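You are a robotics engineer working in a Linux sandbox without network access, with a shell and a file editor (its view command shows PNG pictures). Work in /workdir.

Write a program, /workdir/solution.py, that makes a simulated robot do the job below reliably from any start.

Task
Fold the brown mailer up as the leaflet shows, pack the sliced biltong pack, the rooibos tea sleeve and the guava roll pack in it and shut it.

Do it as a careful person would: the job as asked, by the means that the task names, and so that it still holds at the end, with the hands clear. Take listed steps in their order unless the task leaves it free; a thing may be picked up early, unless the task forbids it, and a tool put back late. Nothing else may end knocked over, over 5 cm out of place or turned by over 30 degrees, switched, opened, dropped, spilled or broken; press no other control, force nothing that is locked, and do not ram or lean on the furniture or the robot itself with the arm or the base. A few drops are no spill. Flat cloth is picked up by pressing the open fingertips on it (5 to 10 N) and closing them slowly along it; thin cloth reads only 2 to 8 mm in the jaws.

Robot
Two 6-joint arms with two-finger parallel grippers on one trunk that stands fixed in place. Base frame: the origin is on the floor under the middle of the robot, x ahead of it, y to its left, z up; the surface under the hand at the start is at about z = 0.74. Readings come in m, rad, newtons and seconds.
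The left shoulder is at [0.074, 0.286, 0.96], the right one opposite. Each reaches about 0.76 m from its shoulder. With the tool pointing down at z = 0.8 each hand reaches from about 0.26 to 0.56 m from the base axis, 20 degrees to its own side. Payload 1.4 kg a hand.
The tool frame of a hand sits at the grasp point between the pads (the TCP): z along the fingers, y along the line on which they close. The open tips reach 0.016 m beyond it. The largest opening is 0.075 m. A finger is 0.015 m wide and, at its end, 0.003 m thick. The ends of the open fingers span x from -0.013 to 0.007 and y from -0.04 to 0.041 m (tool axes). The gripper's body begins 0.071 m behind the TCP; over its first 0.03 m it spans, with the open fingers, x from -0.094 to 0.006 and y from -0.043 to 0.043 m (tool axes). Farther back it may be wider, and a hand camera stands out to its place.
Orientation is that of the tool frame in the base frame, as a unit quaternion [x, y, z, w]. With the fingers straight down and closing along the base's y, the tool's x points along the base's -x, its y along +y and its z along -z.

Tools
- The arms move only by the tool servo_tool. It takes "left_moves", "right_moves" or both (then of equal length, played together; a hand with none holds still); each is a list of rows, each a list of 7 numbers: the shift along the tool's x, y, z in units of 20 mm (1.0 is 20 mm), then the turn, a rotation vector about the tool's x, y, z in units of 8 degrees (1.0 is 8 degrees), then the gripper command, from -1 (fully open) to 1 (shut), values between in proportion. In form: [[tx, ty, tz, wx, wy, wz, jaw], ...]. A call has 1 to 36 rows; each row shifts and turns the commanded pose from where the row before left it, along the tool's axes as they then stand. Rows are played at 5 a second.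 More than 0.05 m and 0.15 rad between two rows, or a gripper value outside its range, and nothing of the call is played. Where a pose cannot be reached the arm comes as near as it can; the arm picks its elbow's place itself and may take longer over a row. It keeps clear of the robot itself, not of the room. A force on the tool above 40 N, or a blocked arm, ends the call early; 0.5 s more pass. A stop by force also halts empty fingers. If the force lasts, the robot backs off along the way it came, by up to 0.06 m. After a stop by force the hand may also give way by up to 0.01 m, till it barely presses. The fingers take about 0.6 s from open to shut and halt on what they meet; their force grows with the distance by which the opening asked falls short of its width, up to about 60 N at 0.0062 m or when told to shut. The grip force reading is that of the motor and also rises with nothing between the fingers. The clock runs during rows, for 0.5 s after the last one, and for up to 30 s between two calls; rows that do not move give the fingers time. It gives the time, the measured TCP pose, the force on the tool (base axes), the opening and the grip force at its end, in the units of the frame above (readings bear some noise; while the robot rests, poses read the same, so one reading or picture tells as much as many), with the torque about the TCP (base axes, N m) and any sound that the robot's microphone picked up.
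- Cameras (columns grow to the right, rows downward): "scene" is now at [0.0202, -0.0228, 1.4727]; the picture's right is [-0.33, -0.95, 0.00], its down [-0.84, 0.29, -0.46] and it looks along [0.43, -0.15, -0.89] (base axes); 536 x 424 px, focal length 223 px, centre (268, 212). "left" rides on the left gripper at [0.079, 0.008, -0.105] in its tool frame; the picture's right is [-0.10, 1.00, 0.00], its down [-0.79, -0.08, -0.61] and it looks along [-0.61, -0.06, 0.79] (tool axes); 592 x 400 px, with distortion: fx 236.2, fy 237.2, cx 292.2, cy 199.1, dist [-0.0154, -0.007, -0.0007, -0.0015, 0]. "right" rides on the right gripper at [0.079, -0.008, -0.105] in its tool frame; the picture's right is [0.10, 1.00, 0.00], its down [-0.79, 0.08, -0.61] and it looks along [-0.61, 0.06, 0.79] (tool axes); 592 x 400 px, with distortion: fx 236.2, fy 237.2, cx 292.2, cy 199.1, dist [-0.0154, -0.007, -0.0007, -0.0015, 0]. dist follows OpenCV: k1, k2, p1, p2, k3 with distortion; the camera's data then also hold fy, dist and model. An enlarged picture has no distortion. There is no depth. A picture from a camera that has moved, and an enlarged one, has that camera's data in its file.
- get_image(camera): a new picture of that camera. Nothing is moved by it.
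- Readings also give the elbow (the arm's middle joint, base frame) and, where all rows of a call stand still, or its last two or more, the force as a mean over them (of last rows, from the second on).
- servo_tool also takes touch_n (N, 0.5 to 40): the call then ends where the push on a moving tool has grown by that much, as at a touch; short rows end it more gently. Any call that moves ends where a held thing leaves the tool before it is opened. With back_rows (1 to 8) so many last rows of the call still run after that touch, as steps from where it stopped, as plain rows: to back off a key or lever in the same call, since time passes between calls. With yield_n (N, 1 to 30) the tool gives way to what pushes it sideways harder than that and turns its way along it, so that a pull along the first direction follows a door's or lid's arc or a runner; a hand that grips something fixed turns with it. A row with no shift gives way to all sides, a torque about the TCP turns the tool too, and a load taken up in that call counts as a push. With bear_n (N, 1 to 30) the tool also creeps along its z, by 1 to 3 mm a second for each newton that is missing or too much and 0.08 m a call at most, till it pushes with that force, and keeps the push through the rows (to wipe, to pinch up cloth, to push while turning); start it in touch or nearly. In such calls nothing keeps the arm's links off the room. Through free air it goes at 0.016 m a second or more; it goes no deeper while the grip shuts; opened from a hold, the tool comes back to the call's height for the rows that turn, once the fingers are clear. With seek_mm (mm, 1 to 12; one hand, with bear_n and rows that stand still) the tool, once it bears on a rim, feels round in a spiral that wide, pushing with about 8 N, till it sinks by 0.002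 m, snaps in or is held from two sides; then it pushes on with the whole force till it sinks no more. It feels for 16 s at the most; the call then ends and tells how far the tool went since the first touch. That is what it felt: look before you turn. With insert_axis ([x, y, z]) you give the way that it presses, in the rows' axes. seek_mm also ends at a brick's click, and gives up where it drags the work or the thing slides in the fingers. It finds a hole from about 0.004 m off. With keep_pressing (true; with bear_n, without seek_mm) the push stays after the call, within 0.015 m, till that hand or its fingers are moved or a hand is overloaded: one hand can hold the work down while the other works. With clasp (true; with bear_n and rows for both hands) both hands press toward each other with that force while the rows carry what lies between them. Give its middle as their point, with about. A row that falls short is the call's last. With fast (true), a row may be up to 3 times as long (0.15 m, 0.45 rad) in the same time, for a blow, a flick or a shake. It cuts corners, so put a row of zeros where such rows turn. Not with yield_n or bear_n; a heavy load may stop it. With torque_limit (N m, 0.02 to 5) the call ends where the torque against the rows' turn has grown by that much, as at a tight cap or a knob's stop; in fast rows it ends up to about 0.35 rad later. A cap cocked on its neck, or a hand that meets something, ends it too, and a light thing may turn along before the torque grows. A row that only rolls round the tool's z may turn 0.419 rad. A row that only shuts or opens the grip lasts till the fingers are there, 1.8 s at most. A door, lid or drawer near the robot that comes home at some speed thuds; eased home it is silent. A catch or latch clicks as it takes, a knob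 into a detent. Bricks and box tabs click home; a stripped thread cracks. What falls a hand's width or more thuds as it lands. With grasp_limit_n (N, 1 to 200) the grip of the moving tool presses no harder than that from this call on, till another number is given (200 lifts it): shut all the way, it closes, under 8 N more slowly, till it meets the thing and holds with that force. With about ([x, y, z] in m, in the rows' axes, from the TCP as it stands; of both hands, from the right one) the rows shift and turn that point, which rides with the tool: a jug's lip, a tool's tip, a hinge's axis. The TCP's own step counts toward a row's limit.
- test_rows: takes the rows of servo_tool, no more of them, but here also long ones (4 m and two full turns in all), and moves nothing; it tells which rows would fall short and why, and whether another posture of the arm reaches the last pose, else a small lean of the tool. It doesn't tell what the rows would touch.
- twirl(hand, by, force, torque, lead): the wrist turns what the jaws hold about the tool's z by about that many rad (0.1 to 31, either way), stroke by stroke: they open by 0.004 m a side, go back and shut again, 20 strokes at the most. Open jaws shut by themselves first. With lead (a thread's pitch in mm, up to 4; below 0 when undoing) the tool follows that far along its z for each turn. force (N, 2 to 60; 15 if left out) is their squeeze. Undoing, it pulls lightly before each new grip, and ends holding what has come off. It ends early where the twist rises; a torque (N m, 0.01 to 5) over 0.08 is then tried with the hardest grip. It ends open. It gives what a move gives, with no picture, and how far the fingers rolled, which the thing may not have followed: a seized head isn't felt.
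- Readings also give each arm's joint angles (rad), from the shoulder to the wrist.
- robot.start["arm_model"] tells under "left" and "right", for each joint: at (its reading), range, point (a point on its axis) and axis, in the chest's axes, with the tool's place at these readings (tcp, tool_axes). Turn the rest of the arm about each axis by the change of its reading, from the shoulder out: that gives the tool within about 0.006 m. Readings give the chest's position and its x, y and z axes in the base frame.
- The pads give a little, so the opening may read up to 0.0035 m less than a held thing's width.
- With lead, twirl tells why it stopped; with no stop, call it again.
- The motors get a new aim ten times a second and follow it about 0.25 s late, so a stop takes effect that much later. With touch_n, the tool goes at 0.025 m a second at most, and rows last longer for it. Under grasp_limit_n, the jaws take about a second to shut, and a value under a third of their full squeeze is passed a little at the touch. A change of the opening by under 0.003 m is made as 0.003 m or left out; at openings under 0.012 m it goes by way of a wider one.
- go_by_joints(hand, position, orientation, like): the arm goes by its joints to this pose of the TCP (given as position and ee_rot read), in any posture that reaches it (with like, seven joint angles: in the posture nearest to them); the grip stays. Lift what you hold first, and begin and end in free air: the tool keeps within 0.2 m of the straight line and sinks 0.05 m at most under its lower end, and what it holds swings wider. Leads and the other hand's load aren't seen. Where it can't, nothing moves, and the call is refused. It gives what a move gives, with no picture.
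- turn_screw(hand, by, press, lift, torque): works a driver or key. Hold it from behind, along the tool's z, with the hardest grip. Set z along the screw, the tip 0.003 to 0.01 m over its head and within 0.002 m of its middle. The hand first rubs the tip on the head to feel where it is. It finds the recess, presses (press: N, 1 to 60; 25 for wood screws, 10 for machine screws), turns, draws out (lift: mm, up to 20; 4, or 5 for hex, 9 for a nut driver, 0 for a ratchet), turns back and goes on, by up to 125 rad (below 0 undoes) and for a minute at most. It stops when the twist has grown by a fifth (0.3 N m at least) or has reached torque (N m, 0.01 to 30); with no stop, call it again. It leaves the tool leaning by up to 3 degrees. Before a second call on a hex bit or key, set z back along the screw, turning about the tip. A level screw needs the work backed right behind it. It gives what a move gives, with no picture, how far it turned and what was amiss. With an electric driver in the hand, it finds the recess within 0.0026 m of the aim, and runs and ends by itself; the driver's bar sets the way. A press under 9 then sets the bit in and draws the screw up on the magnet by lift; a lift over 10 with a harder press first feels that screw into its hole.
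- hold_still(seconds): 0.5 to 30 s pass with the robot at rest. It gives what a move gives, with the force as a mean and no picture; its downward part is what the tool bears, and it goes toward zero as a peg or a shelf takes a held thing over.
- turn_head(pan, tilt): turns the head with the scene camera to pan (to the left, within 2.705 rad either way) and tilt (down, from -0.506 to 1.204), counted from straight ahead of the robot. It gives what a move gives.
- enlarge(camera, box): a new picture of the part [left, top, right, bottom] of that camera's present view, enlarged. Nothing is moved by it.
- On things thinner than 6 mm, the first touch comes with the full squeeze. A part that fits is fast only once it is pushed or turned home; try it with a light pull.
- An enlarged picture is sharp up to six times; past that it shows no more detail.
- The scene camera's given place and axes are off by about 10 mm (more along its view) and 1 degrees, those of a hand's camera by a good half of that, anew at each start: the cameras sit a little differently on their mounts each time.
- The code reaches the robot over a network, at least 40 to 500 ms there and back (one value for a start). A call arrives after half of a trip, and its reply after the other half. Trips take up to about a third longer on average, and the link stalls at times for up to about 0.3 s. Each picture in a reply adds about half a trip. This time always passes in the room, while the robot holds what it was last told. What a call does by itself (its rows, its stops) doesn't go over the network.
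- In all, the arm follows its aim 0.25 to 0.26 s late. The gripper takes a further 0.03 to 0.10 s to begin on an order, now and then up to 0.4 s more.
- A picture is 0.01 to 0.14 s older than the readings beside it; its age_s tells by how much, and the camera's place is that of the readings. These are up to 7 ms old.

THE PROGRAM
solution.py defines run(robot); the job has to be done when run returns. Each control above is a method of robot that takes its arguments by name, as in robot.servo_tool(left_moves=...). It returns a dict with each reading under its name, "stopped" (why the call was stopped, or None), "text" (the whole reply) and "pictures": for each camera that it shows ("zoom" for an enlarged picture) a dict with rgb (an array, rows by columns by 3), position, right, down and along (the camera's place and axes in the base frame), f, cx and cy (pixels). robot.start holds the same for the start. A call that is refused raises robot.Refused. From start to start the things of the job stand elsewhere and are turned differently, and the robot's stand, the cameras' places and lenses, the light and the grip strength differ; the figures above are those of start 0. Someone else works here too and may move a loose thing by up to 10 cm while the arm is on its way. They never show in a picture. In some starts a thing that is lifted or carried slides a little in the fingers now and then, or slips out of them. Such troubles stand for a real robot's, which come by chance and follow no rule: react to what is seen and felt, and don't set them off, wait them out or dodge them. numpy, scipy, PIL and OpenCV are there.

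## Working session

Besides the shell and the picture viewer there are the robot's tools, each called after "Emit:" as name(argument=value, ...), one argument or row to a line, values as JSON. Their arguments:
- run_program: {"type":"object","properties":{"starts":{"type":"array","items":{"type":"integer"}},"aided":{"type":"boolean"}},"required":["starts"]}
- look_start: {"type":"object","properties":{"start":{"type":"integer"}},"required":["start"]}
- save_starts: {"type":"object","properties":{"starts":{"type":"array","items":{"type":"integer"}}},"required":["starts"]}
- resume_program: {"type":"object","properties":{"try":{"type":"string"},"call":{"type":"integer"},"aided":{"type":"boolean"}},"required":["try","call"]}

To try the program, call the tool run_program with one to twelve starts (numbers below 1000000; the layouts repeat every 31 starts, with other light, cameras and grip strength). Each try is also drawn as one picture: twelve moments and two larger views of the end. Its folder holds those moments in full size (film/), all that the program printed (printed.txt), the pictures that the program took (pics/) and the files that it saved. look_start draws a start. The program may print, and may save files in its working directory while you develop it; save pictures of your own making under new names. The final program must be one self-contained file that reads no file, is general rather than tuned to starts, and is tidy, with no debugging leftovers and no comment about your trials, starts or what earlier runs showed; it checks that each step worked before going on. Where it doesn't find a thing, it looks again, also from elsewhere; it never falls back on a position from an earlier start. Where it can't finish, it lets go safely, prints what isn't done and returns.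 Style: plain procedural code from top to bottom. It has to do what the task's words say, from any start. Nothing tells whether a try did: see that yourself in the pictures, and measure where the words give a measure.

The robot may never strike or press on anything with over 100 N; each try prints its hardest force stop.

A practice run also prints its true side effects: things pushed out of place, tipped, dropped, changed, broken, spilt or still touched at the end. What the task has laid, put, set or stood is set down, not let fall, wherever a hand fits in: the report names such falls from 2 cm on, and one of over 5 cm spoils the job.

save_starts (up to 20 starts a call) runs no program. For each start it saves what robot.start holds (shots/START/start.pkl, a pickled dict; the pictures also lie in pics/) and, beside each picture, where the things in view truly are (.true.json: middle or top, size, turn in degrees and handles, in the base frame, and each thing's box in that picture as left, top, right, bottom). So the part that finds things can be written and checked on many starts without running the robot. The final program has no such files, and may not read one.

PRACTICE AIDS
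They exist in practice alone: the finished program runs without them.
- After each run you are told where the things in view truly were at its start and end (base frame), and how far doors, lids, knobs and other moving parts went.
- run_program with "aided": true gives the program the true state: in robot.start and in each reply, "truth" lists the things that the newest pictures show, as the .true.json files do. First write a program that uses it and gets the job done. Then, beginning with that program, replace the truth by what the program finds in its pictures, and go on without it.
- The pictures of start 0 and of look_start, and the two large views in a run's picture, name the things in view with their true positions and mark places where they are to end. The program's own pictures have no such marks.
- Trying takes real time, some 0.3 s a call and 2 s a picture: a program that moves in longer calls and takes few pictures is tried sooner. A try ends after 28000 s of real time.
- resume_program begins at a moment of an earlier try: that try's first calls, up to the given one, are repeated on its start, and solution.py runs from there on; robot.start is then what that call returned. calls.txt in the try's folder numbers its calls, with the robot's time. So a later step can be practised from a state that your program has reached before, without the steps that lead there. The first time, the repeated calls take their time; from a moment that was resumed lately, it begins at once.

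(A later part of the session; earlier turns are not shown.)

Emit:
run_program(
  starts=[233,24,21,22],
  aided=true,
)

```text
start 233: the program ran to its end; ended at 114 s after 80 calls; force stops 0; side effects: none; picture: runs/110_start233/film.png
truly, at the start (base frame, m): brown mailer middle [0.444, 0.093, 0.741], turned 41.0 degrees; sliced biltong pack middle [0.295, 0.449, 0.748], turned 49.0 degrees; brown mailer inside top [0.442, 0.096, 0.743], turned 41.0 degrees; rooibos tea sleeve middle [0.365, -0.279, 0.749], turned 158.0 degrees; guava roll pack middle [0.215, -0.27, 0.748], turned -47.0 degrees; brown mailer left lid wing middle [0.227, 0.163, 0.741], turned to 0.0 degrees (shut 90.0, open 0.0); brown mailer lid middle [0.317, 0.241, 0.741], turned to -0.0 degrees (shut 90.0, open 0.0); brown mailer left back ear middle [0.284, 0.083, 0.741], turned to 0.0 degrees (shut 90.0, open 0.0); brown mailer back wall middle [0.38, 0.168, 0.741], turned to -0.0 degrees (shut 90.0, open 0.0); brown mailer left inner wall middle [0.278, -0.05, 0.741], turned to 0.0 degrees (shut 90.0, open 0.0); brown mailer tuck flap middle [0.257, 0.311, 0.741], turned to -0.0 degrees (shut 90.0, open 0.0); brown mailer left wall top middle [0.308, -0.024, 0.741], turned to 0.0 degrees (shut 90.0, open 0.0); brown mailer left outer wall middle [0.338, 0.002, 0.741], turned to 0.0 degrees (shut 90.0, open 0.0); brown mailer left front ear middle [0.41, -0.063, 0.741], turned to -0.0 degrees (shut 90.0, open 0.0); brown mailer right lid wing middle [0.408, 0.318, 0.741], turned to 0.0 degrees (shut 90.0, open 0.0); brown mailer right back ear middle [0.478, 0.25, 0.741], turned to 0.0 degrees (shut 90.0, open 0.0)
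truly, at the end (base frame, m): brown mailer middle [0.449, 0.085, 0.741], turned 38.0 degrees; sliced biltong pack middle [0.327, 0.448, 0.748], turned 48.0 degrees; brown mailer inside top [0.447, 0.088, 0.743], turned 38.0 degrees; rooibos tea sleeve middle [0.387, -0.398, 0.749], turned 174.0 degrees; guava roll pack middle [0.317, -0.505, 0.748], turned -47.0 degrees; brown mailer tuck flap middle [0.271, 0.31, 0.741], turned to -0.0 degrees (shut 90.0, open 0.0); brown mailer right lid wing middle [0.422, 0.312, 0.742], turned to 0.0 degrees (shut 90.0, open 0.0); brown mailer lid middle [0.329, 0.238, 0.741], turned to 0.0 degrees (shut 90.0, open 0.0); brown mailer right back ear middle [0.489, 0.24, 0.742], turned to 0.0 degrees (shut 90.0, open 0.0); brown mailer left lid wing middle [0.235, 0.163, 0.742], turned to 0.0 degrees (shut 90.0, open 0.0); brown mailer back wall middle [0.388, 0.162, 0.741], turned to -0.0 degrees (shut 90.0, open 0.0); leaflet middle [0.698, -0.351, 0.873], turned -77.0 degrees; brown mailer left front ear middle [0.41, -0.07, 0.742], turned to 0.0 degrees (shut 90.0, open 0.0); brown mailer left inner wall middle [0.278, -0.051, 0.742], turned to -0.0 degrees (shut 90.0, open 0.0); brown mailer left back ear middle [0.289, 0.082, 0.742], turned to 0.0 degrees (shut 90.0, open 0.0); brown mailer right outer wall middle [0.559, 0.172, 0.741], turned to -0.0 degrees (shut 90.0, open 0.0)
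truly, parts that move: brown mailer left lid wing turns from 90 (shut) to 0 (open) degrees: 0 at the start, 0 to 0 on the way, 0 at the end; brown mailer lid turns from 90 (shut) to 0 (open) degrees: -0 at the start, -0 to -0 on the way, 0 at the end; brown mailer left back ear turns from 90 (shut) to 0 (open) degrees: 0 at the start, 0 to 0 on the way, 0 at the end; brown mailer back wall turns from 90 (shut) to 0 (open) degrees: -0 at the start, -0 to -0 on the way, -0 at the end; brown mailer left inner wall turns from 90 (shut) to 0 (open) degrees: 0 at the start, 0 to 0 on the way, -0 at the end; brown mailer tuck flap turns from 90 (shut) to 0 (open) degrees: -0 at the start, -0 to -0 on the way, -0 at the end; brown mailer left wall top turns from 90 (shut) to 0 (open) degrees: 0 at the start, 0 to 0 on the way, 0 at the end; brown mailer left outer wall turns from 90 (shut) to 0 (open) degrees: 0 at the start, 0 to 0 on the way, 0 at the end

start 24: the program ran to its end; ended at 100 s after 62 calls; force stops 0; side effects: none; picture: runs/110_start24/film.png
truly, at the start (base frame, m): brown mailer middle [0.424, 0.077, 0.741], turned -144.0 degrees; sliced biltong pack middle [0.221, 0.192, 0.748], turned -93.0 degrees; brown mailer inside top [0.427, 0.074, 0.743], turned -144.0 degrees; rooibos tea sleeve middle [0.503, -0.441, 0.749], turned 102.0 degrees; guava roll pack middle [0.281, -0.569, 0.748], turned 79.0 degrees; brown mailer right front ear middle [0.264, 0.08, 0.741], turned to -0.0 degrees (shut 90.0, open 0.0); brown mailer right outer wall middle [0.311, -0.005, 0.741], turned to 0.0 degrees (shut 90.0, open 0.0); brown mailer right wall top middle [0.279, -0.029, 0.741], turned to 0.0 degrees (shut 90.0, open 0.0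); brown mailer right inner wall middle [0.247, -0.052, 0.741], turned to 0.0 degrees (shut 90.0, open 0.0); brown mailer front wall middle [0.367, 0.156, 0.741], turned to 0.0 degrees (shut 90.0, open 0.0); brown mailer right back ear middle [0.378, -0.076, 0.741], turned to 0.0 degrees (shut 90.0, open 0.0); brown mailer back wall middle [0.482, -0.002, 0.741], turned to -0.0 degrees (shut 90.0, open 0.0); brown mailer right lid wing middle [0.442, -0.15, 0.741], turned to 0.0 degrees (shut 90.0, open 0.0); brown mailer left front ear middle [0.471, 0.23, 0.741], turned to -0.0 degrees (shut 90.0, open 0.0); brown mailer left outer wall middle [0.538, 0.16, 0.741], turned to 0.0 degrees (shut 90.0, open 0.0); brown mailer lid middle [0.539, -0.08, 0.741], turned to -0.0 degrees (shut 90.0, open 0.0)
truly, at the end (base frame, m): brown mailer middle [0.424, 0.077, 0.741], turned -144.0 degrees; sliced biltong pack middle [0.27, 0.431, 0.748], turned -93.0 degrees; brown mailer inside top [0.427, 0.074, 0.743], turned -144.0 degrees; rooibos tea sleeve middle [0.503, -0.441, 0.749], turned 102.0 degrees; guava roll pack middle [0.279, -0.523, 0.748], turned 79.0 degrees; brown mailer left front ear middle [0.471, 0.23, 0.741], turned to -0.0 degrees (shut 90.0, open 0.0); brown mailer front wall middle [0.367, 0.156, 0.741], turned to 0.0 degrees (shut 90.0, open 0.0); brown mailer right front ear middle [0.264, 0.08, 0.741], turned to -0.0 degrees (shut 90.0, open 0.0); brown mailer left outer wall middle [0.538, 0.16, 0.741], turned to 0.0 degrees (shut 90.0, open 0.0); brown mailer left wall top middle [0.57, 0.183, 0.741], turned to 0.0 degrees (shut 90.0, open 0.0); brown mailer left inner wall middle [0.602, 0.206, 0.741], turned to 0.0 degrees (shut 90.0, open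 0.0); brown mailer right lid wing middle [0.442, -0.15, 0.741], turned to 0.0 degrees (shut 90.0, open 0.0); brown mailer right outer wall middle [0.311, -0.005, 0.741], turned to 0.0 degrees (shut 90.0, open 0.0)
truly, parts that move: brown mailer right front ear turns from 90 (shut) to 0 (open) degrees: -0 at the start, -0 to -0 on the way, -0 at the end; brown mailer right outer wall turns from 90 (shut) to 0 (open) degrees: 0 at the start, 0 to 0 on the way, 0 at the end; brown mailer right wall top turns from 90 (shut) to 0 (open) degrees: 0 at the start, 0 to 0 on the way, 0 at the end; brown mailer right inner wall turns from 90 (shut) to 0 (open) degrees: 0 at the start, 0 to 0 on the way, 0 at the end; brown mailer front wall turns from 90 (shut) to 0 (open) degrees: 0 at the start, 0 to 0 on the way, 0 at the end; brown mailer right back ear turns from 90 (shut) to 0 (open) degrees: 0 at the start, 0 to 0 on the way, 0 at the end; brown mailer back wall turns from 90 (shut) to 0 (open) degrees: -0 at the start, -0 to -0 on the way, -0 at the end; brown mailer right lid wing turns from 90 (shut) to 0 (open) degrees: 0 at the start, 0 to 0 on the way, 0 at the end

start 21: the program ran to its end; ended at 99 s after 71 calls; force stops 0; side effects: none; picture: runs/110_start21/film.png
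truly, at the start (base frame, m): brown mailer middle [0.354, -0.049, 0.741], turned -76.0 degrees; sliced biltong pack middle [0.349, 0.402, 0.748], turned 150.0 degrees; brown mailer inside top [0.358, -0.048, 0.743], turned -76.0 degrees; rooibos tea sleeve middle [0.243, -0.285, 0.749], turned -177.0 degrees; guava roll pack middle [0.477, -0.331, 0.748], turned 67.0 degrees; brown mailer left front ear middle [0.23, 0.052, 0.741], turned to -0.0 degrees (shut 90.0, open 0.0); brown mailer left outer wall middle [0.321, 0.087, 0.741], turned to 0.0 degrees (shut 90.0, open 0.0); brown mailer left wall top middle [0.311, 0.125, 0.741], turned to 0.0 degrees (shut 90.0, open 0.0); brown mailer right front ear middle [0.291, -0.196, 0.741], turned to -0.0 degrees (shut 90.0, open 0.0); brown mailer front wall middle [0.259, -0.073, 0.741], turned to 0.0 degrees (shut 90.0, open 0.0); brown mailer left inner wall middle [0.302, 0.163, 0.741], turned to 0.0 degrees (shut 90.0, open 0.0); brown mailer right outer wall middle [0.388, -0.185, 0.741], turned to -0.0 degrees (shut 90.0, open 0.0); brown mailer left back ear middle [0.418, 0.098, 0.741], turned to 0.0 degrees (shut 90.0, open 0.0); brown mailer right wall top middle [0.397, -0.224, 0.741], turned to 0.0 degrees (shut 90.0, open 0.0); brown mailer right inner wall middle [0.407, -0.262, 0.741], turned to 0.0 degrees (shut 90.0, open 0.0); brown mailer back wall middle [0.45, -0.026, 0.741], turned to -0.0 degrees (shut 90.0, open 0.0)
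truly, at the end (base frame, m): brown mailer middle [0.354, -0.049, 0.741], turned -76.0 degrees; sliced biltong pack middle [0.353, 0.465, 0.748], turned 150.0 degrees; brown mailer inside top [0.358, -0.048, 0.743], turned -76.0 degrees; rooibos tea sleeve middle [0.373, -0.475, 0.749], turned -177.0 degrees; guava roll pack middle [0.485, -0.359, 0.748], turned 67.0 degrees; brown mailer right inner wall middle [0.407, -0.262, 0.741], turned to 0.0 degrees (shut 90.0, open 0.0); brown mailer right wall top middle [0.397, -0.224, 0.741], turned to 0.0 degrees (shut 90.0, open 0.0); brown mailer right front ear middle [0.291, -0.196, 0.741], turned to -0.0 degrees (shut 90.0, open 0.0); brown mailer right outer wall middle [0.388, -0.185, 0.741], turned to -0.0 degrees (shut 90.0, open 0.0); brown mailer left inner wall middle [0.302, 0.163, 0.741], turned to 0.0 degrees (shut 90.0, open 0.0); brown mailer left wall top middle [0.311, 0.125, 0.741], turned to 0.0 degrees (shut 90.0, open 0.0); brown mailer right back ear middle [0.479, -0.15, 0.741], turned to 0.0 degrees (shut 90.0, open 0.0); brown mailer left back ear middle [0.418, 0.098, 0.741], turned to 0.0 degrees (shut 90.0, open 0.0); brown mailer left outer wall middle [0.321, 0.087, 0.741], turned to 0.0 degrees (shut 90.0, open 0.0); brown mailer left lid wing middle [0.515, 0.113, 0.741], turned to 0.0 degrees (shut 90.0, open 0.0); leaflet middle [0.744, -0.31, 0.873], turned -85.0 degrees
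truly, parts that move: brown mailer left front ear turns from 90 (shut) to 0 (open) degrees: -0 at the start, -0 to -0 on the way, -0 at the end; brown mailer left outer wall turns from 90 (shut) to 0 (open) degrees: 0 at the start, 0 to 0 on the way, 0 at the end; brown mailer left wall top turns from 90 (shut) to 0 (open) degrees: 0 at the start, 0 to 0 on the way, 0 at the end; brown mailer right front ear turns from 90 (shut) to 0 (open) degrees: -0 at the start, -0 to -0 on the way, -0 at the end; brown mailer front wall turns from 90 (shut) to 0 (open) degrees: 0 at the start, 0 to 0 on the way, 0 at the end; brown mailer left inner wall turns from 90 (shut) to 0 (open) degrees: 0 at the start, 0 to 0 on the way, 0 at the end; brown mailer right outer wall turns from 90 (shut) to 0 (open) degrees: -0 at the start, -0 to -0 on the way, -0 at the end; brown mailer left back ear turns from 90 (shut) to 0 (open) degrees: 0 at the start, 0 to 0 on the way, 0 at the end

start 22: the program ran to its end; ended at 82 s after 63 calls; force stops 0; side effects: none; picture: runs/110_start22/film.png
truly, at the start (base frame, m): brown mailer middle [0.429, 0.038, 0.741], turned 156.0 degrees; sliced biltong pack middle [0.252, 0.271, 0.748], turned -27.0 degrees; brown mailer inside top [0.427, 0.034, 0.743], turned 156.0 degrees; rooibos tea sleeve middle [0.47, -0.454, 0.749], turned 80.0 degrees; guava roll pack middle [0.253, -0.362, 0.748], turned -176.0 degrees; brown mailer right back ear middle [0.273, 0.001, 0.741], turned to 0.0 degrees (shut 90.0, open 0.0); brown mailer right outer wall middle [0.301, 0.095, 0.741], turned to 0.0 degrees (shut 90.0, open 0.0); brown mailer right wall top middle [0.264, 0.111, 0.741], turned to 0.0 degrees (shut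 90.0, open 0.0); brown mailer right inner wall middle [0.228, 0.127, 0.741], turned to 0.0 degrees (shut 90.0, open 0.0); brown mailer tuck flap middle [0.312, -0.225, 0.741], turned to -0.0 degrees (shut 90.0, open 0.0); brown mailer lid middle [0.35, -0.14, 0.741], turned to -0.0 degrees (shut 90.0, open 0.0); brown mailer right lid wing middle [0.241, -0.092, 0.741], turned to 0.0 degrees (shut 90.0, open 0.0); brown mailer back wall middle [0.389, -0.052, 0.741], turned to -0.0 degrees (shut 90.0, open 0.0); brown mailer right front ear middle [0.351, 0.178, 0.741], turned to -0.0 degrees (shut 90.0, open 0.0); brown mailer left lid wing middle [0.459, -0.188, 0.741], turned to 0.0 degrees (shut 90.0, open 0.0); brown mailer front wall middle [0.468, 0.127, 0.741], turned to 0.0 degrees (shut 90.0, open 0.0)
truly, at the end (base frame, m): brown mailer middle [0.429, 0.038, 0.741], turned 156.0 degrees; sliced biltong pack middle [0.342, 0.43, 0.748], turned -27.0 degrees; brown mailer inside top [0.427, 0.034, 0.743], turned 156.0 degrees; rooibos tea sleeve middle [0.47, -0.454, 0.749], turned 80.0 degrees; guava roll pack middle [0.364, -0.355, 0.748], turned -176.0 degrees; brown mailer tuck flap middle [0.312, -0.225, 0.741], turned to -0.0 degrees (shut 90.0, open 0.0); brown mailer left lid wing middle [0.459, -0.188, 0.741], turned to 0.0 degrees (shut 90.0, open 0.0); brown mailer lid middle [0.35, -0.14, 0.741], turned to -0.0 degrees (shut 90.0, open 0.0); brown mailer right front ear middle [0.351, 0.178, 0.741], turned to -0.0 degrees (shut 90.0, open 0.0); brown mailer right lid wing middle [0.241, -0.092, 0.741], turned to 0.0 degrees (shut 90.0, open 0.0); brown mailer left back ear middle [0.506, -0.102, 0.741], turned to 0.0 degrees (shut 90.0,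 open 0.0); brown mailer back wall middle [0.389, -0.052, 0.741], turned to -0.0 degrees (shut 90.0, open 0.0); brown mailer right inner wall middle [0.228, 0.127, 0.741], turned to 0.0 degrees (shut 90.0, open 0.0); brown mailer right wall top middle [0.264, 0.111, 0.741], turned to 0.0 degrees (shut 90.0, open 0.0); brown mailer front wall middle [0.468, 0.127, 0.741], turned to 0.0 degrees (shut 90.0, open 0.0); brown mailer right outer wall middle [0.301, 0.095, 0.741], turned to 0.0 degrees (shut 90.0, open 0.0)
truly, parts that move: brown mailer right back ear turns from 90 (shut) to 0 (open) degrees: 0 at the start, 0 to 0 on the way, 0 at the end; brown mailer right outer wall turns from 90 (shut) to 0 (open) degrees: 0 at the start, 0 to 0 on the way, 0 at the end; brown mailer right wall top turns from 90 (shut) to 0 (open) degrees: 0 at the start, 0 to 0 on the way, 0 at the end; brown mailer right inner wall turns from 90 (shut) to 0 (open) degrees: 0 at the start, 0 to 0 on the way, 0 at the end; brown mailer tuck flap turns from 90 (shut) to 0 (open) degrees: -0 at the start, -0 to -0 on the way, -0 at the end; brown mailer lid turns from 90 (shut) to 0 (open) degrees: -0 at the start, -0 to -0 on the way, -0 at the end; brown mailer right lid wing turns from 90 (shut) to 0 (open) degrees: 0 at the start, 0 to 0 on the way, 0 at the end; brown mailer back wall turns from 90 (shut) to 0 (open) degrees: -0 at the start, -0 to -0 on the way, -0 at the end
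```

```bash
cd /workdir && for d in runs/110_*; do echo $d; grep -av "obs\[" $d/log.txt | grep -a "slide\|look_down\|!\[\|IK" | cut -c1-200; done; python dev/strip.py; cp solution.py dev/final_v2.py
```

```text
runs/110_start21
  look_down sliced  1.0 [340.6 394.5 149.6] [ 1.3 -2.4  0.1]
  slide sliced  [340.6 394.5 149.6] [340.  450.  149.6] 135 17.9
  look_down sliced  0.97 [346.2 455.2 148.9] [ 6.2  5.2 -0.7]
  look_down guava r 0.97 [ 468.2 -335.    67.4] [-0.3  0.3  1.1]
  slide guava r [ 468.2 -335.    67.4] [ 470.  -360.    67.4] 180 17.6
  look_down guava r 0.97 [ 476.8 -360.9   66.9] [ 6.8 -0.9 -0.5]
  look_down rooibos 0.91 [ 230.7 -287.1    3.3] [-3.2  3.8 -0.3]
  slide rooibos [ 230.7 -287.1    3.3] [ 360.  -480.     3.3] 105 16.9
  look_down rooibos 0.91 [ 364.5 -476.2    3.2] [ 4.5  3.8 -0. ]
runs/110_start22
  look_down guava r 0.79 [ 241.3 -364.9    3.2] [-7.4  2.8  0.3]
  slide guava r [ 241.3 -364.9    3.2] [ 350.  -360.     3.2] 105 16.2
  look_down guava r 1.0 [ 353.9 -360.3    3.4] [ 3.9 -0.3  0.2]
  look_down sliced  0.94 [251.5 265.2 152.3] [ 2.1 -3.9  0.8]
  slide sliced  [251.5 265.2 152.3] [340.  420.  152.3] 105 13.9
  look_down sliced  0.97 [345.8 420.4 151.8] [ 5.8  0.4 -0.5]
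runs/110_start233
  look_down rooibos 0.97 [ 364.7 -271.9  159. ] [4.  4.5 0.5]
  slide rooibos [ 364.7 -271.9  159. ] [ 360. -370.  159.] 180 16.3
  look_down rooibos 0.94 [ 364.8 -369.7  158.5] [ 4.8  0.3 -0.5]
  look_down guava r 0.94 [ 212.4 -264.7  133.8] [-2.5  4.5  0.7]
  slide guava r [ 212.4 -264.7  133.8] [ 320.  -500.   133.8] 105 16.6
  look_down guava r 0.97 [ 320.7 -496.   134.3] [0.7 4.  0.5]
  look_down sliced  0.98 [284.4 452.2  49.4] [-3.6  2.7 -0.5]
  look_down rooibos 0.85 [ 388.4 -388.8  175.5] [ 23.6 -19.1  17.1]
  look_down rooibos 0.94 [ 388.1 -390.8  174.7] [-0.3 -1.9 -0.8]
  look_down sliced  0.97 [283.8 451.6  49.3] [-0.6 -0.7 -0.1]
  slide sliced  [283.8 451.6  49.3] [310.  450.   49.3] 255 16.4
  look_down sliced  0.83 [318.  451.7  47.8] [ 8.   1.7 -1.5]
runs/110_start24
  look_down guava r 0.91 [ 264.9 -562.9   79.3] [-0.7  4.7  1. ]
  slide guava r [ 264.9 -562.9   79.3] [ 260.  -520.    79.3] 90 17.1
  look_down guava r 0.91 [ 264.7 -515.4   79.4] [4.7 4.6 0. ]
  look_down sliced  0.58 [210.2 191.1  86.1] [-2.2 -1.6 -0.1]
  slide sliced  [210.2 191.1  86.1] [260.  430.   86.1] 255 16.7
  look_down sliced  1.0 [259.9 430.6  85.5] [-0.1  0.6 -0.6]
1938 lines; long: [] semi: [350, 880]
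```

Emit:
run_program(
  starts=[310,312,313,315,316,318,319,321,322,325,326,328],
)

```text
start 310: the program ran to its end; ended at 699 s after 369 calls; force stops 0; side effects: none; picture: runs/111_start310/film.png
truly, at the start (base frame, m): brown mailer middle [0.308, -0.052, 0.741], turned -102.0 degrees; sliced biltong pack middle [0.455, 0.271, 0.748], turned 92.0 degrees; brown mailer inside top [0.312, -0.053, 0.743], turned -102.0 degrees; rooibos tea sleeve middle [0.233, -0.474, 0.749], turned -103.0 degrees; guava roll pack middle [0.523, -0.303, 0.748], turned 61.0 degrees; brown mailer right wall top middle [0.27, -0.228, 0.741], turned to 0.0 degrees (shut 90.0, open 0.0); brown mailer right inner wall middle [0.261, -0.266, 0.741], turned to 0.0 degrees (shut 90.0, open 0.0); brown mailer right outer wall middle [0.278, -0.189, 0.741], turned to -0.0 degrees (shut 90.0, open 0.0); brown mailer right back ear middle [0.375, -0.198, 0.741], turned to 0.0 degrees (shut 90.0, open 0.0); brown mailer right front ear middle [0.186, -0.157, 0.741], turned to -0.0 degrees (shut 90.0, open 0.0); brown mailer left front ear middle [0.24, 0.093, 0.741], turned to -0.0 degrees (shut 90.0, open 0.0); brown mailer left outer wall middle [0.338, 0.085, 0.741], turned to 0.0 degrees (shut 90.0, open 0.0); brown mailer right lid wing middle [0.473, -0.21, 0.741], turned to 0.0 degrees (shut 90.0, open 0.0); brown mailer left wall top middle [0.346, 0.123, 0.741], turned to 0.0 degrees (shut 90.0, open 0.0); brown mailer front wall middle [0.212, -0.032, 0.741], turned to 0.0 degrees (shut 90.0, open 0.0); brown mailer left inner wall middle [0.354, 0.162, 0.741], turned to 0.0 degrees (shut 90.0, open 0.0)
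truly, at the end (base frame, m): brown mailer right wall top middle [0.411, -0.097, 0.814], turned to 92.7 degrees (shut 90.0, open 0.0); brown mailer left wall top middle [0.41, 0.103, 0.815], turned to 85.9 degrees (shut 90.0, open 0.0); brown mailer right outer wall middle [0.411, -0.1, 0.778], turned to 89.6 degrees (shut 90.0, open 0.0); brown mailer right lid wing middle [0.412, -0.085, 0.785], turned to 99.0 degrees (shut 90.0, open 0.0); brown mailer right inner wall middle [0.411, -0.093, 0.778], turned to 86.8 degrees (shut 90.0, open 0.0); brown mailer left outer wall middle [0.41, 0.107, 0.778], turned to 89.6 degrees (shut 90.0, open 0.0); brown mailer left lid wing middle [0.412, 0.091, 0.785], turned to 99.1 degrees (shut 90.0, open 0.0); brown mailer left inner wall middle [0.41, 0.099, 0.779], turned to 93.5 degrees (shut 90.0, open 0.0); brown mailer lid middle [0.411, 0.003, 0.812], turned to 91.3 degrees (shut 90.0, open 0.0); brown mailer front wall middle [0.349, 0.003, 0.778], turned to 89.3 degrees (shut 90.0, open 0.0); brown mailer tuck flap middle [0.352, 0.003, 0.777], turned to 88.4 degrees (shut 90.0, open 0.0); brown mailer back wall middle [0.472, 0.003, 0.778], turned to 90.9 degrees (shut 90.0, open 0.0)
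truly, parts that move: brown mailer right wall top turns from 90 (shut) to 0 (open) degrees: 0 at the start, 0 to 98.4 on the way, 92.7 at the end; brown mailer right inner wall turns from 90 (shut) to 0 (open) degrees: 0 at the start, 0 to 111.7 on the way, 86.8 at the end; brown mailer right outer wall turns from 90 (shut) to 0 (open) degrees: -0 at the start, -0 to 90.3 on the way, 89.6 at the end; brown mailer right back ear turns from 90 (shut) to 0 (open) degrees: 0 at the start, 0 to 172 on the way, 89.6 at the end; brown mailer right front ear turns from 90 (shut) to 0 (open) degrees: -0 at the start, -77.2 to 172 on the way, 89.8 at the end; brown mailer left front ear turns from 90 (shut) to 0 (open) degrees: -0 at the start, -77.2 to 172 on the way, 89.6 at the end; brown mailer left outer wall turns from 90 (shut) to 0 (open) degrees: 0 at the start, 0 to 90.2 on the way, 89.6 at the end; brown mailer right lid wing turns from 90 (shut) to 0 (open) degrees: 0 at the start, 0 to 172 on the way, 99 at the end
The mailer is folded, packed and shut.

start 312: the program ran to its end; ended at 745 s after 388 calls; force stops 0; side effects: none; picture: runs/111_start312/film.png
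truly, at the start (base frame, m): brown mailer middle [0.361, 0.014, 0.741], turned -107.0 degrees; sliced biltong pack middle [0.558, 0.387, 0.748], turned -91.0 degrees; brown mailer inside top [0.365, 0.013, 0.743], turned -107.0 degrees; rooibos tea sleeve middle [0.556, -0.289, 0.749], turned -100.0 degrees; guava roll pack middle [0.405, -0.294, 0.748], turned 154.0 degrees; brown mailer left front ear middle [0.305, 0.164, 0.741], turned to -0.0 degrees (shut 90.0, open 0.0); brown mailer front wall middle [0.267, 0.042, 0.741], turned to 0.0 degrees (shut 90.0, open 0.0); brown mailer left outer wall middle [0.401, 0.149, 0.741], turned to 0.0 degrees (shut 90.0, open 0.0); brown mailer right inner wall middle [0.299, -0.196, 0.741], turned to 0.0 degrees (shut 90.0, open 0.0); brown mailer right wall top middle [0.31, -0.158, 0.741], turned to 0.0 degrees (shut 90.0, open 0.0); brown mailer left wall top middle [0.412, 0.187, 0.741], turned to 0.0 degrees (shut 90.0, open 0.0); brown mailer right outer wall middle [0.321, -0.12, 0.741], turned to -0.0 degrees (shut 90.0, open 0.0); brown mailer right back ear middle [0.417, -0.136, 0.741], turned to 0.0 degrees (shut 90.0, open 0.0); brown mailer left inner wall middle [0.423, 0.224, 0.741], turned to 0.0 degrees (shut 90.0, open 0.0); brown mailer left back ear middle [0.49, 0.109, 0.741], turned to 0.0 degrees (shut 90.0, open 0.0); brown mailer right front ear middle [0.232, -0.081, 0.741], turned to -0.0 degrees (shut 90.0, open 0.0)
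truly, at the end (base frame, m): brown mailer left wall top middle [0.408, 0.096, 0.814], turned to 91.9 degrees (shut 90.0, open 0.0); brown mailer right wall top middle [0.412, -0.104, 0.815], turned to 89.6 degrees (shut 90.0, open 0.0); brown mailer left front ear middle [0.374, 0.095, 0.777], turned to 89.6 degrees (shut 90.0, open 0.0); brown mailer left outer wall middle [0.408, 0.099, 0.778], turned to 89.6 degrees (shut 90.0, open 0.0); brown mailer left lid wing middle [0.41, 0.083, 0.785], turned to 99.3 degrees (shut 90.0, open 0.0); brown mailer right front ear middle [0.377, -0.105, 0.777], turned to 89.7 degrees (shut 90.0, open 0.0); brown mailer left inner wall middle [0.408, 0.092, 0.778], turned to 87.5 degrees (shut 90.0, open 0.0); brown mailer right outer wall middle [0.412, -0.108, 0.778], turned to 89.6 degrees (shut 90.0, open 0.0); brown mailer right lid wing middle [0.413, -0.092, 0.785], turned to 99.1 degrees (shut 90.0, open 0.0); brown mailer right inner wall middle [0.412, -0.101, 0.779], turned to 89.8 degrees (shut 90.0, open 0.0); brown mailer lid middle [0.411, -0.004, 0.812], turned to 91.4 degrees (shut 90.0, open 0.0); brown mailer front wall middle [0.348, -0.005, 0.778], turned to 89.3 degrees (shut 90.0, open 0.0); brown mailer tuck flap middle [0.351, -0.005, 0.777], turned to 88.2 degrees (shut 90.0, open 0.0); brown mailer back wall middle [0.471, -0.003, 0.778], turned to 90.8 degrees (shut 90.0, open 0.0)
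truly, parts that move: brown mailer left front ear turns from 90 (shut) to 0 (open) degrees: -0 at the start, -77.3 to 172 on the way, 89.6 at the end; brown mailer front wall turns from 90 (shut) to 0 (open) degrees: 0 at the start, 0 to 161 on the way, 89.3 at the end; brown mailer left outer wall turns from 90 (shut) to 0 (open) degrees: 0 at the start, -0.1 to 90.3 on the way, 89.6 at the end; brown mailer right inner wall turns from 90 (shut) to 0 (open) degrees: 0 at the start, 0 to 110.7 on the way, 89.8 at the end; brown mailer right wall top turns from 90 (shut) to 0 (open) degrees: 0 at the start, 0 to 98.5 on the way, 89.6 at the end; brown mailer left wall top turns from 90 (shut) to 0 (open) degrees: 0 at the start, 0 to 98.7 on the way, 91.9 at the end; brown mailer right outer wall turns from 90 (shut) to 0 (open) degrees: -0 at the start, -0 to 90.3 on the way, 89.6 at the end; brown mailer right back ear turns from 90 (shut) to 0 (open) degrees: 0 at the start, 0 to 172 on the way, 89.6 at the end
The mailer is folded, packed and shut.

start 313: the program ran to its end; ended at 697 s after 376 calls; force stops 0; side effects: none; picture: runs/111_start313/film.png
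truly, at the start (base frame, m): brown mailer middle [0.371, -0.025, 0.741], turned -34.0 degrees; sliced biltong pack middle [0.289, 0.293, 0.748], turned -149.0 degrees; brown mailer inside top [0.373, -0.022, 0.743], turned -34.0 degrees; rooibos tea sleeve middle [0.462, -0.441, 0.749], turned -165.0 degrees; guava roll pack middle [0.266, -0.334, 0.748], turned -141.0 degrees; brown mailer right front ear middle [0.423, -0.176, 0.741], turned to -0.0 degrees (shut 90.0, open 0.0); brown mailer front wall middle [0.317, -0.107, 0.741], turned to 0.0 degrees (shut 90.0, open 0.0); brown mailer left lid wing middle [0.379, 0.203, 0.741], turned to 0.0 degrees (shut 90.0, open 0.0); brown mailer right outer wall middle [0.487, -0.103, 0.741], turned to 0.0 degrees (shut 90.0, open 0.0); brown mailer right wall top middle [0.52, -0.125, 0.741], turned to 0.0 degrees (shut 90.0, open 0.0); brown mailer left front ear middle [0.211, -0.035, 0.741], turned to -0.0 degrees (shut 90.0, open 0.0); brown mailer right inner wall middle [0.553, -0.147, 0.741], turned to 0.0 degrees (shut 90.0, open 0.0); brown mailer tuck flap middle [0.529, 0.214, 0.741], turned to -0.0 degrees (shut 90.0, open 0.0); brown mailer left back ear middle [0.318, 0.126, 0.741], turned to 0.0 degrees (shut 90.0, open 0.0); brown mailer lid middle [0.478, 0.137, 0.741], turned to -0.0 degrees (shut 90.0, open 0.0); brown mailer left outer wall middle [0.254, 0.052, 0.741], turned to 0.0 degrees (shut 90.0, open 0.0)
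truly, at the end (base frame, m): brown mailer middle [0.41, 0.004, 0.741], turned -89.0 degrees; brown mailer right wall top middle [0.412, -0.096, 0.814], turned to 92.5 degrees (shut 90.0, open 0.0); brown mailer left wall top middle [0.407, 0.104, 0.814], turned to 90.6 degrees (shut 90.0, open 0.0); brown mailer right front ear middle [0.378, -0.097, 0.777], turned to 89.7 degrees (shut 90.0, open 0.0); brown mailer left front ear middle [0.373, 0.103, 0.777], turned to 89.6 degrees (shut 90.0, open 0.0); brown mailer right outer wall middle [0.412, -0.1, 0.778], turned to 89.6 degrees (shut 90.0, open 0.0); brown mailer right lid wing middle [0.413, -0.084, 0.785], turned to 99.0 degrees (shut 90.0, open 0.0); brown mailer left outer wall middle [0.407, 0.107, 0.778], turned to 89.6 degrees (shut 90.0, open 0.0); brown mailer left lid wing middle [0.409, 0.092, 0.785], turned to 99.0 degrees (shut 90.0, open 0.0); brown mailer right inner wall middle [0.412, -0.092, 0.778], turned to 87.0 degrees (shut 90.0, open 0.0); brown mailer left inner wall middle [0.408, 0.1, 0.778], turned to 88.9 degrees (shut 90.0, open 0.0); brown mailer lid middle [0.41, 0.004, 0.812], turned to 91.2 degrees (shut 90.0, open 0.0); brown mailer front wall middle [0.348, 0.003, 0.778], turned to 89.3 degrees (shut 90.0, open 0.0); brown mailer tuck flap middle [0.351, 0.003, 0.777], turned to 88.4 degrees (shut 90.0, open 0.0); brown mailer back wall middle [0.47, 0.005, 0.778], turned to 91.0 degrees (shut 90.0, open 0.0)
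truly, parts that move: brown mailer right front ear turns from 90 (shut) to 0 (open) degrees: -0 at the start, -76.7 to 172 on the way, 89.7 at the end; brown mailer front wall turns from 90 (shut) to 0 (open) degrees: 0 at the start, 0 to 160.8 on the way, 89.3 at the end; brown mailer left lid wing turns from 90 (shut) to 0 (open) degrees: 0 at the start, -1.5 to 172 on the way, 99 at the end; brown mailer right outer wall turns from 90 (shut) to 0 (open) degrees: 0 at the start, 0 to 90.3 on the way, 89.6 at the end; brown mailer right wall top turns from 90 (shut) to 0 (open) degrees: 0 at the start, 0 to 98.7 on the way, 92.5 at the end; brown mailer left front ear turns from 90 (shut) to 0 (open) degrees: -0 at the start, -76.7 to 172 on the way, 89.6 at the end; brown mailer right inner wall turns from 90 (shut) to 0 (open) degrees: 0 at the start, 0 to 106.7 on the way, 87 at the end; brown mailer tuck flap turns from 90 (shut) to 0 (open) degrees: -0 at the start, -0.5 to 114.3 on the way, 88.4 at the end
The mailer is folded, packed and shut.

start 315: the program ran to its end; ended at 784 s after 432 calls; force stops 0; side effects: none; picture: runs/111_start315/film.png
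truly, at the start (base frame, m): brown mailer middle [0.481, 0.088, 0.741], turned 155.0 degrees; sliced biltong pack middle [0.42, 0.362, 0.748], turned 151.0 degrees; brown mailer inside top [0.479, 0.085, 0.743], turned 155.0 degrees; rooibos tea sleeve middle [0.412, -0.312, 0.749], turned -142.0 degrees; guava roll pack middle [0.251, -0.397, 0.748], turned -51.0 degrees; brown mailer right back ear middle [0.324, 0.054, 0.741], turned to 0.0 degrees (shut 90.0, open 0.0); brown mailer right outer wall middle [0.353, 0.147, 0.741], turned to 0.0 degrees (shut 90.0, open 0.0); brown mailer right wall top middle [0.317, 0.163, 0.741], turned to 0.0 degrees (shut 90.0, open 0.0); brown mailer tuck flap middle [0.361, -0.173, 0.741], turned to -0.0 degrees (shut 90.0, open 0.0); brown mailer right lid wing middle [0.291, -0.039, 0.741], turned to 0.0 degrees (shut 90.0, open 0.0); brown mailer right inner wall middle [0.281, 0.18, 0.741], turned to 0.0 degrees (shut 90.0, open 0.0); brown mailer lid middle [0.399, -0.088, 0.741], turned to -0.0 degrees (shut 90.0, open 0.0); brown mailer back wall middle [0.44, -0.001, 0.741], turned to -0.0 degrees (shut 90.0, open 0.0); brown mailer right front ear middle [0.405, 0.229, 0.741], turned to -0.0 degrees (shut 90.0, open 0.0); brown mailer left lid wing middle [0.508, -0.138, 0.741], turned to 0.0 degrees (shut 90.0, open 0.0); brown mailer front wall middle [0.521, 0.177, 0.741], turned to 0.0 degrees (shut 90.0, open 0.0)
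truly, at the end (base frame, m): brown mailer left wall top middle [0.416, 0.091, 0.814], turned to 91.2 degrees (shut 90.0, open 0.0); brown mailer right wall top middle [0.412, -0.11, 0.814], turned to 90.7 degrees (shut 90.0, open 0.0); brown mailer left outer wall middle [0.416, 0.094, 0.778], turned to 89.6 degrees (shut 90.0, open 0.0); brown mailer left lid wing middle [0.417, 0.078, 0.785], turned to 99.1 degrees (shut 90.0, open 0.0); brown mailer right outer wall middle [0.412, -0.113, 0.778], turned to 89.6 degrees (shut 90.0, open 0.0); brown mailer right lid wing middle [0.413, -0.097, 0.785], turned to 99.0 degrees (shut 90.0, open 0.0); brown mailer left inner wall middle [0.416, 0.087, 0.778], turned to 88.3 degrees (shut 90.0, open 0.0); brown mailer right inner wall middle [0.412, -0.106, 0.778], turned to 88.8 degrees (shut 90.0, open 0.0); brown mailer lid middle [0.414, -0.009, 0.812], turned to 91.2 degrees (shut 90.0, open 0.0); brown mailer front wall middle [0.352, -0.008, 0.778], turned to 89.3 degrees (shut 90.0, open 0.0); brown mailer tuck flap middle [0.355, -0.008, 0.777], turned to 88.4 degrees (shut 90.0, open 0.0); brown mailer back wall middle [0.475, -0.011, 0.778], turned to 91.0 degrees (shut 90.0, open 0.0); leaflet middle [0.761, -0.288, 0.873], turned -106.0 degrees
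truly, parts that move: brown mailer right back ear turns from 90 (shut) to 0 (open) degrees: 0 at the start, 0 to 172 on the way, 89.6 at the end; brown mailer right outer wall turns from 90 (shut) to 0 (open) degrees: 0 at the start, 0 to 90.3 on the way, 89.6 at the end; brown mailer right wall top turns from 90 (shut) to 0 (open) degrees: 0 at the start, 0 to 97.6 on the way, 90.7 at the end; brown mailer tuck flap turns from 90 (shut) to 0 (open) degrees: -0 at the start, -0 to 114.3 on the way, 88.4 at the end; brown mailer right lid wing turns from 90 (shut) to 0 (open) degrees: 0 at the start, 0 to 172 on the way, 99 at the end; brown mailer right inner wall turns from 90 (shut) to 0 (open) degrees: 0 at the start, 0 to 111 on the way, 88.8 at the end; brown mailer lid turns from 90 (shut) to 0 (open) degrees: -0 at the start, -14.4 to 91.2 on the way, 91.2 at the end; brown mailer back wall turns from 90 (shut) to 0 (open) degrees: -0 at the start, -0 to 91 on the way, 91 at the end
The mailer is folded, packed and shut.

start 316: the program ran to its end; ended at 762 s after 379 calls; force stops 0; side effects: none; picture: runs/111_start316/film.png
truly, at the start (base frame, m): brown mailer middle [0.514, -0.06, 0.741], turned 46.0 degrees; sliced biltong pack middle [0.399, 0.354, 0.748], turned 126.0 degrees; brown mailer inside top [0.512, -0.057, 0.743], turned 46.0 degrees; rooibos tea sleeve middle [0.636, -0.269, 0.749], turned -148.0 degrees; guava roll pack middle [0.453, -0.332, 0.748], turned 68.0 degrees; brown mailer left inner wall middle [0.362, -0.217, 0.741], turned to 0.0 degrees (shut 90.0, open 0.0); brown mailer left wall top middle [0.389, -0.189, 0.741], turned to 0.0 degrees (shut 90.0, open 0.0); brown mailer lid middle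 [0.375, 0.075, 0.741], turned to -0.0 degrees (shut 90.0, open 0.0); brown mailer tuck flap middle [0.309, 0.14, 0.741], turned to -0.0 degrees (shut 90.0, open 0.0); brown mailer left outer wall middle [0.417, -0.161, 0.741], turned to 0.0 degrees (shut 90.0, open 0.0); brown mailer left back ear middle [0.356, -0.084, 0.741], turned to 0.0 degrees (shut 90.0, open 0.0); brown mailer left lid wing middle [0.292, -0.01, 0.741], turned to 0.0 degrees (shut 90.0, open 0.0); brown mailer back wall middle [0.444, 0.008, 0.741], turned to -0.0 degrees (shut 90.0, open 0.0); brown mailer right lid wing middle [0.459, 0.161, 0.741], turned to 0.0 degrees (shut 90.0, open 0.0); brown mailer left front ear middle [0.495, -0.219, 0.741], turned to -0.0 degrees (shut 90.0, open 0.0); brown mailer right back ear middle [0.534, 0.099, 0.741], turned to 0.0 degrees (shut 90.0, open 0.0)
truly, at the end (base frame, m): brown mailer left wall top middle [0.402, 0.091, 0.815], turned to 87.4 degrees (shut 90.0, open 0.0); brown mailer right wall top middle [0.407, -0.109, 0.814], turned to 92.9 degrees (shut 90.0, open 0.0); brown mailer left front ear middle [0.368, 0.09, 0.777], turned to 89.6 degrees (shut 90.0, open 0.0); brown mailer left outer wall middle [0.402, 0.095, 0.778], turned to 89.6 degrees (shut 90.0, open 0.0); brown mailer left lid wing middle [0.404, 0.079, 0.785], turned to 99.4 degrees (shut 90.0, open 0.0); brown mailer left inner wall middle [0.403, 0.087, 0.779], turned to 92.1 degrees (shut 90.0, open 0.0); brown mailer right outer wall middle [0.408, -0.112, 0.778], turned to 89.6 degrees (shut 90.0, open 0.0); brown mailer right lid wing middle [0.409, -0.096, 0.785], turned to 99.3 degrees (shut 90.0, open 0.0); brown mailer right inner wall middle [0.407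, -0.105, 0.778], turned to 86.5 degrees (shut 90.0, open 0.0); brown mailer lid middle [0.406, -0.009, 0.812], turned to 91.4 degrees (shut 90.0, open 0.0); brown mailer front wall middle [0.343, -0.01, 0.778], turned to 89.4 degrees (shut 90.0, open 0.0); brown mailer tuck flap middle [0.346, -0.01, 0.777], turned to 88.2 degrees (shut 90.0, open 0.0); brown mailer back wall middle [0.466, -0.007, 0.778], turned to 90.8 degrees (shut 90.0, open 0.0)
truly, parts that move: brown mailer left inner wall turns from 90 (shut) to 0 (open) degrees: 0 at the start, -0.1 to 109.3 on the way, 92.1 at the end; brown mailer left wall top turns from 90 (shut) to 0 (open) degrees: 0 at the start, -0.1 to 98.6 on the way, 87.4 at the end; brown mailer lid turns from 90 (shut) to 0 (open) degrees: -0 at the start, -15 to 91.4 on the way, 91.4 at the end; brown mailer tuck flap turns from 90 (shut) to 0 (open) degrees: -0 at the start, -0.1 to 114.2 on the way, 88.2 at the end; brown mailer left outer wall turns from 90 (shut) to 0 (open) degrees: 0 at the start, 0 to 90.3 on the way, 89.6 at the end; brown mailer left back ear turns from 90 (shut) to 0 (open) degrees: 0 at the start, 0 to 172 on the way, 89.6 at the end; brown mailer left lid wing turns from 90 (shut) to 0 (open) degrees: 0 at the start, -1.5 to 172 on the way, 99.4 at the end; brown mailer back wall turns from 90 (shut) to 0 (open) degrees: -0 at the start, -0 to 91.1 on the way, 90.8 at the end
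The mailer is folded, packed and shut.

start 318: the program ran to its end; ended at 702 s after 377 calls; force stops 0; side effects: none; picture: runs/111_start318/film.png
truly, at the start (base frame, m): brown mailer middle [0.335, -0.072, 0.741], turned -85.0 degrees; sliced biltong pack middle [0.66, 0.237, 0.748], turned -78.0 degrees; brown mailer inside top [0.339, -0.072, 0.743], turned -85.0 degrees; rooibos tea sleeve middle [0.5, -0.406, 0.749], turned -114.0 degrees; guava roll pack middle [0.523, -0.275, 0.748], turned 170.0 degrees; brown mailer right inner wall middle [0.354, -0.291, 0.741], turned to 0.0 degrees (shut 90.0, open 0.0); brown mailer right wall top middle [0.35, -0.252, 0.741], turned to 0.0 degrees (shut 90.0, open 0.0); brown mailer left front ear middle [0.228, 0.047, 0.741], turned to -0.0 degrees (shut 90.0, open 0.0); brown mailer left outer wall middle [0.323, 0.067, 0.741], turned to 0.0 degrees (shut 90.0, open 0.0); brown mailer right outer wall middle [0.347, -0.212, 0.741], turned to -0.0 degrees (shut 90.0, open 0.0); brown mailer left wall top middle [0.32, 0.107, 0.741], turned to 0.0 degrees (shut 90.0, open 0.0); brown mailer front wall middle [0.238, -0.081, 0.741], turned to 0.0 degrees (shut 90.0, open 0.0); brown mailer right back ear middle [0.442, -0.191, 0.741], turned to 0.0 degrees (shut 90.0, open 0.0); brown mailer left inner wall middle [0.316, 0.146, 0.741], turned to 0.0 degrees (shut 90.0, open 0.0); brown mailer right front ear middle [0.249, -0.208, 0.741], turned to -0.0 degrees (shut 90.0, open 0.0); brown mailer left back ear middle [0.421, 0.063, 0.741], turned to 0.0 degrees (shut 90.0, open 0.0)
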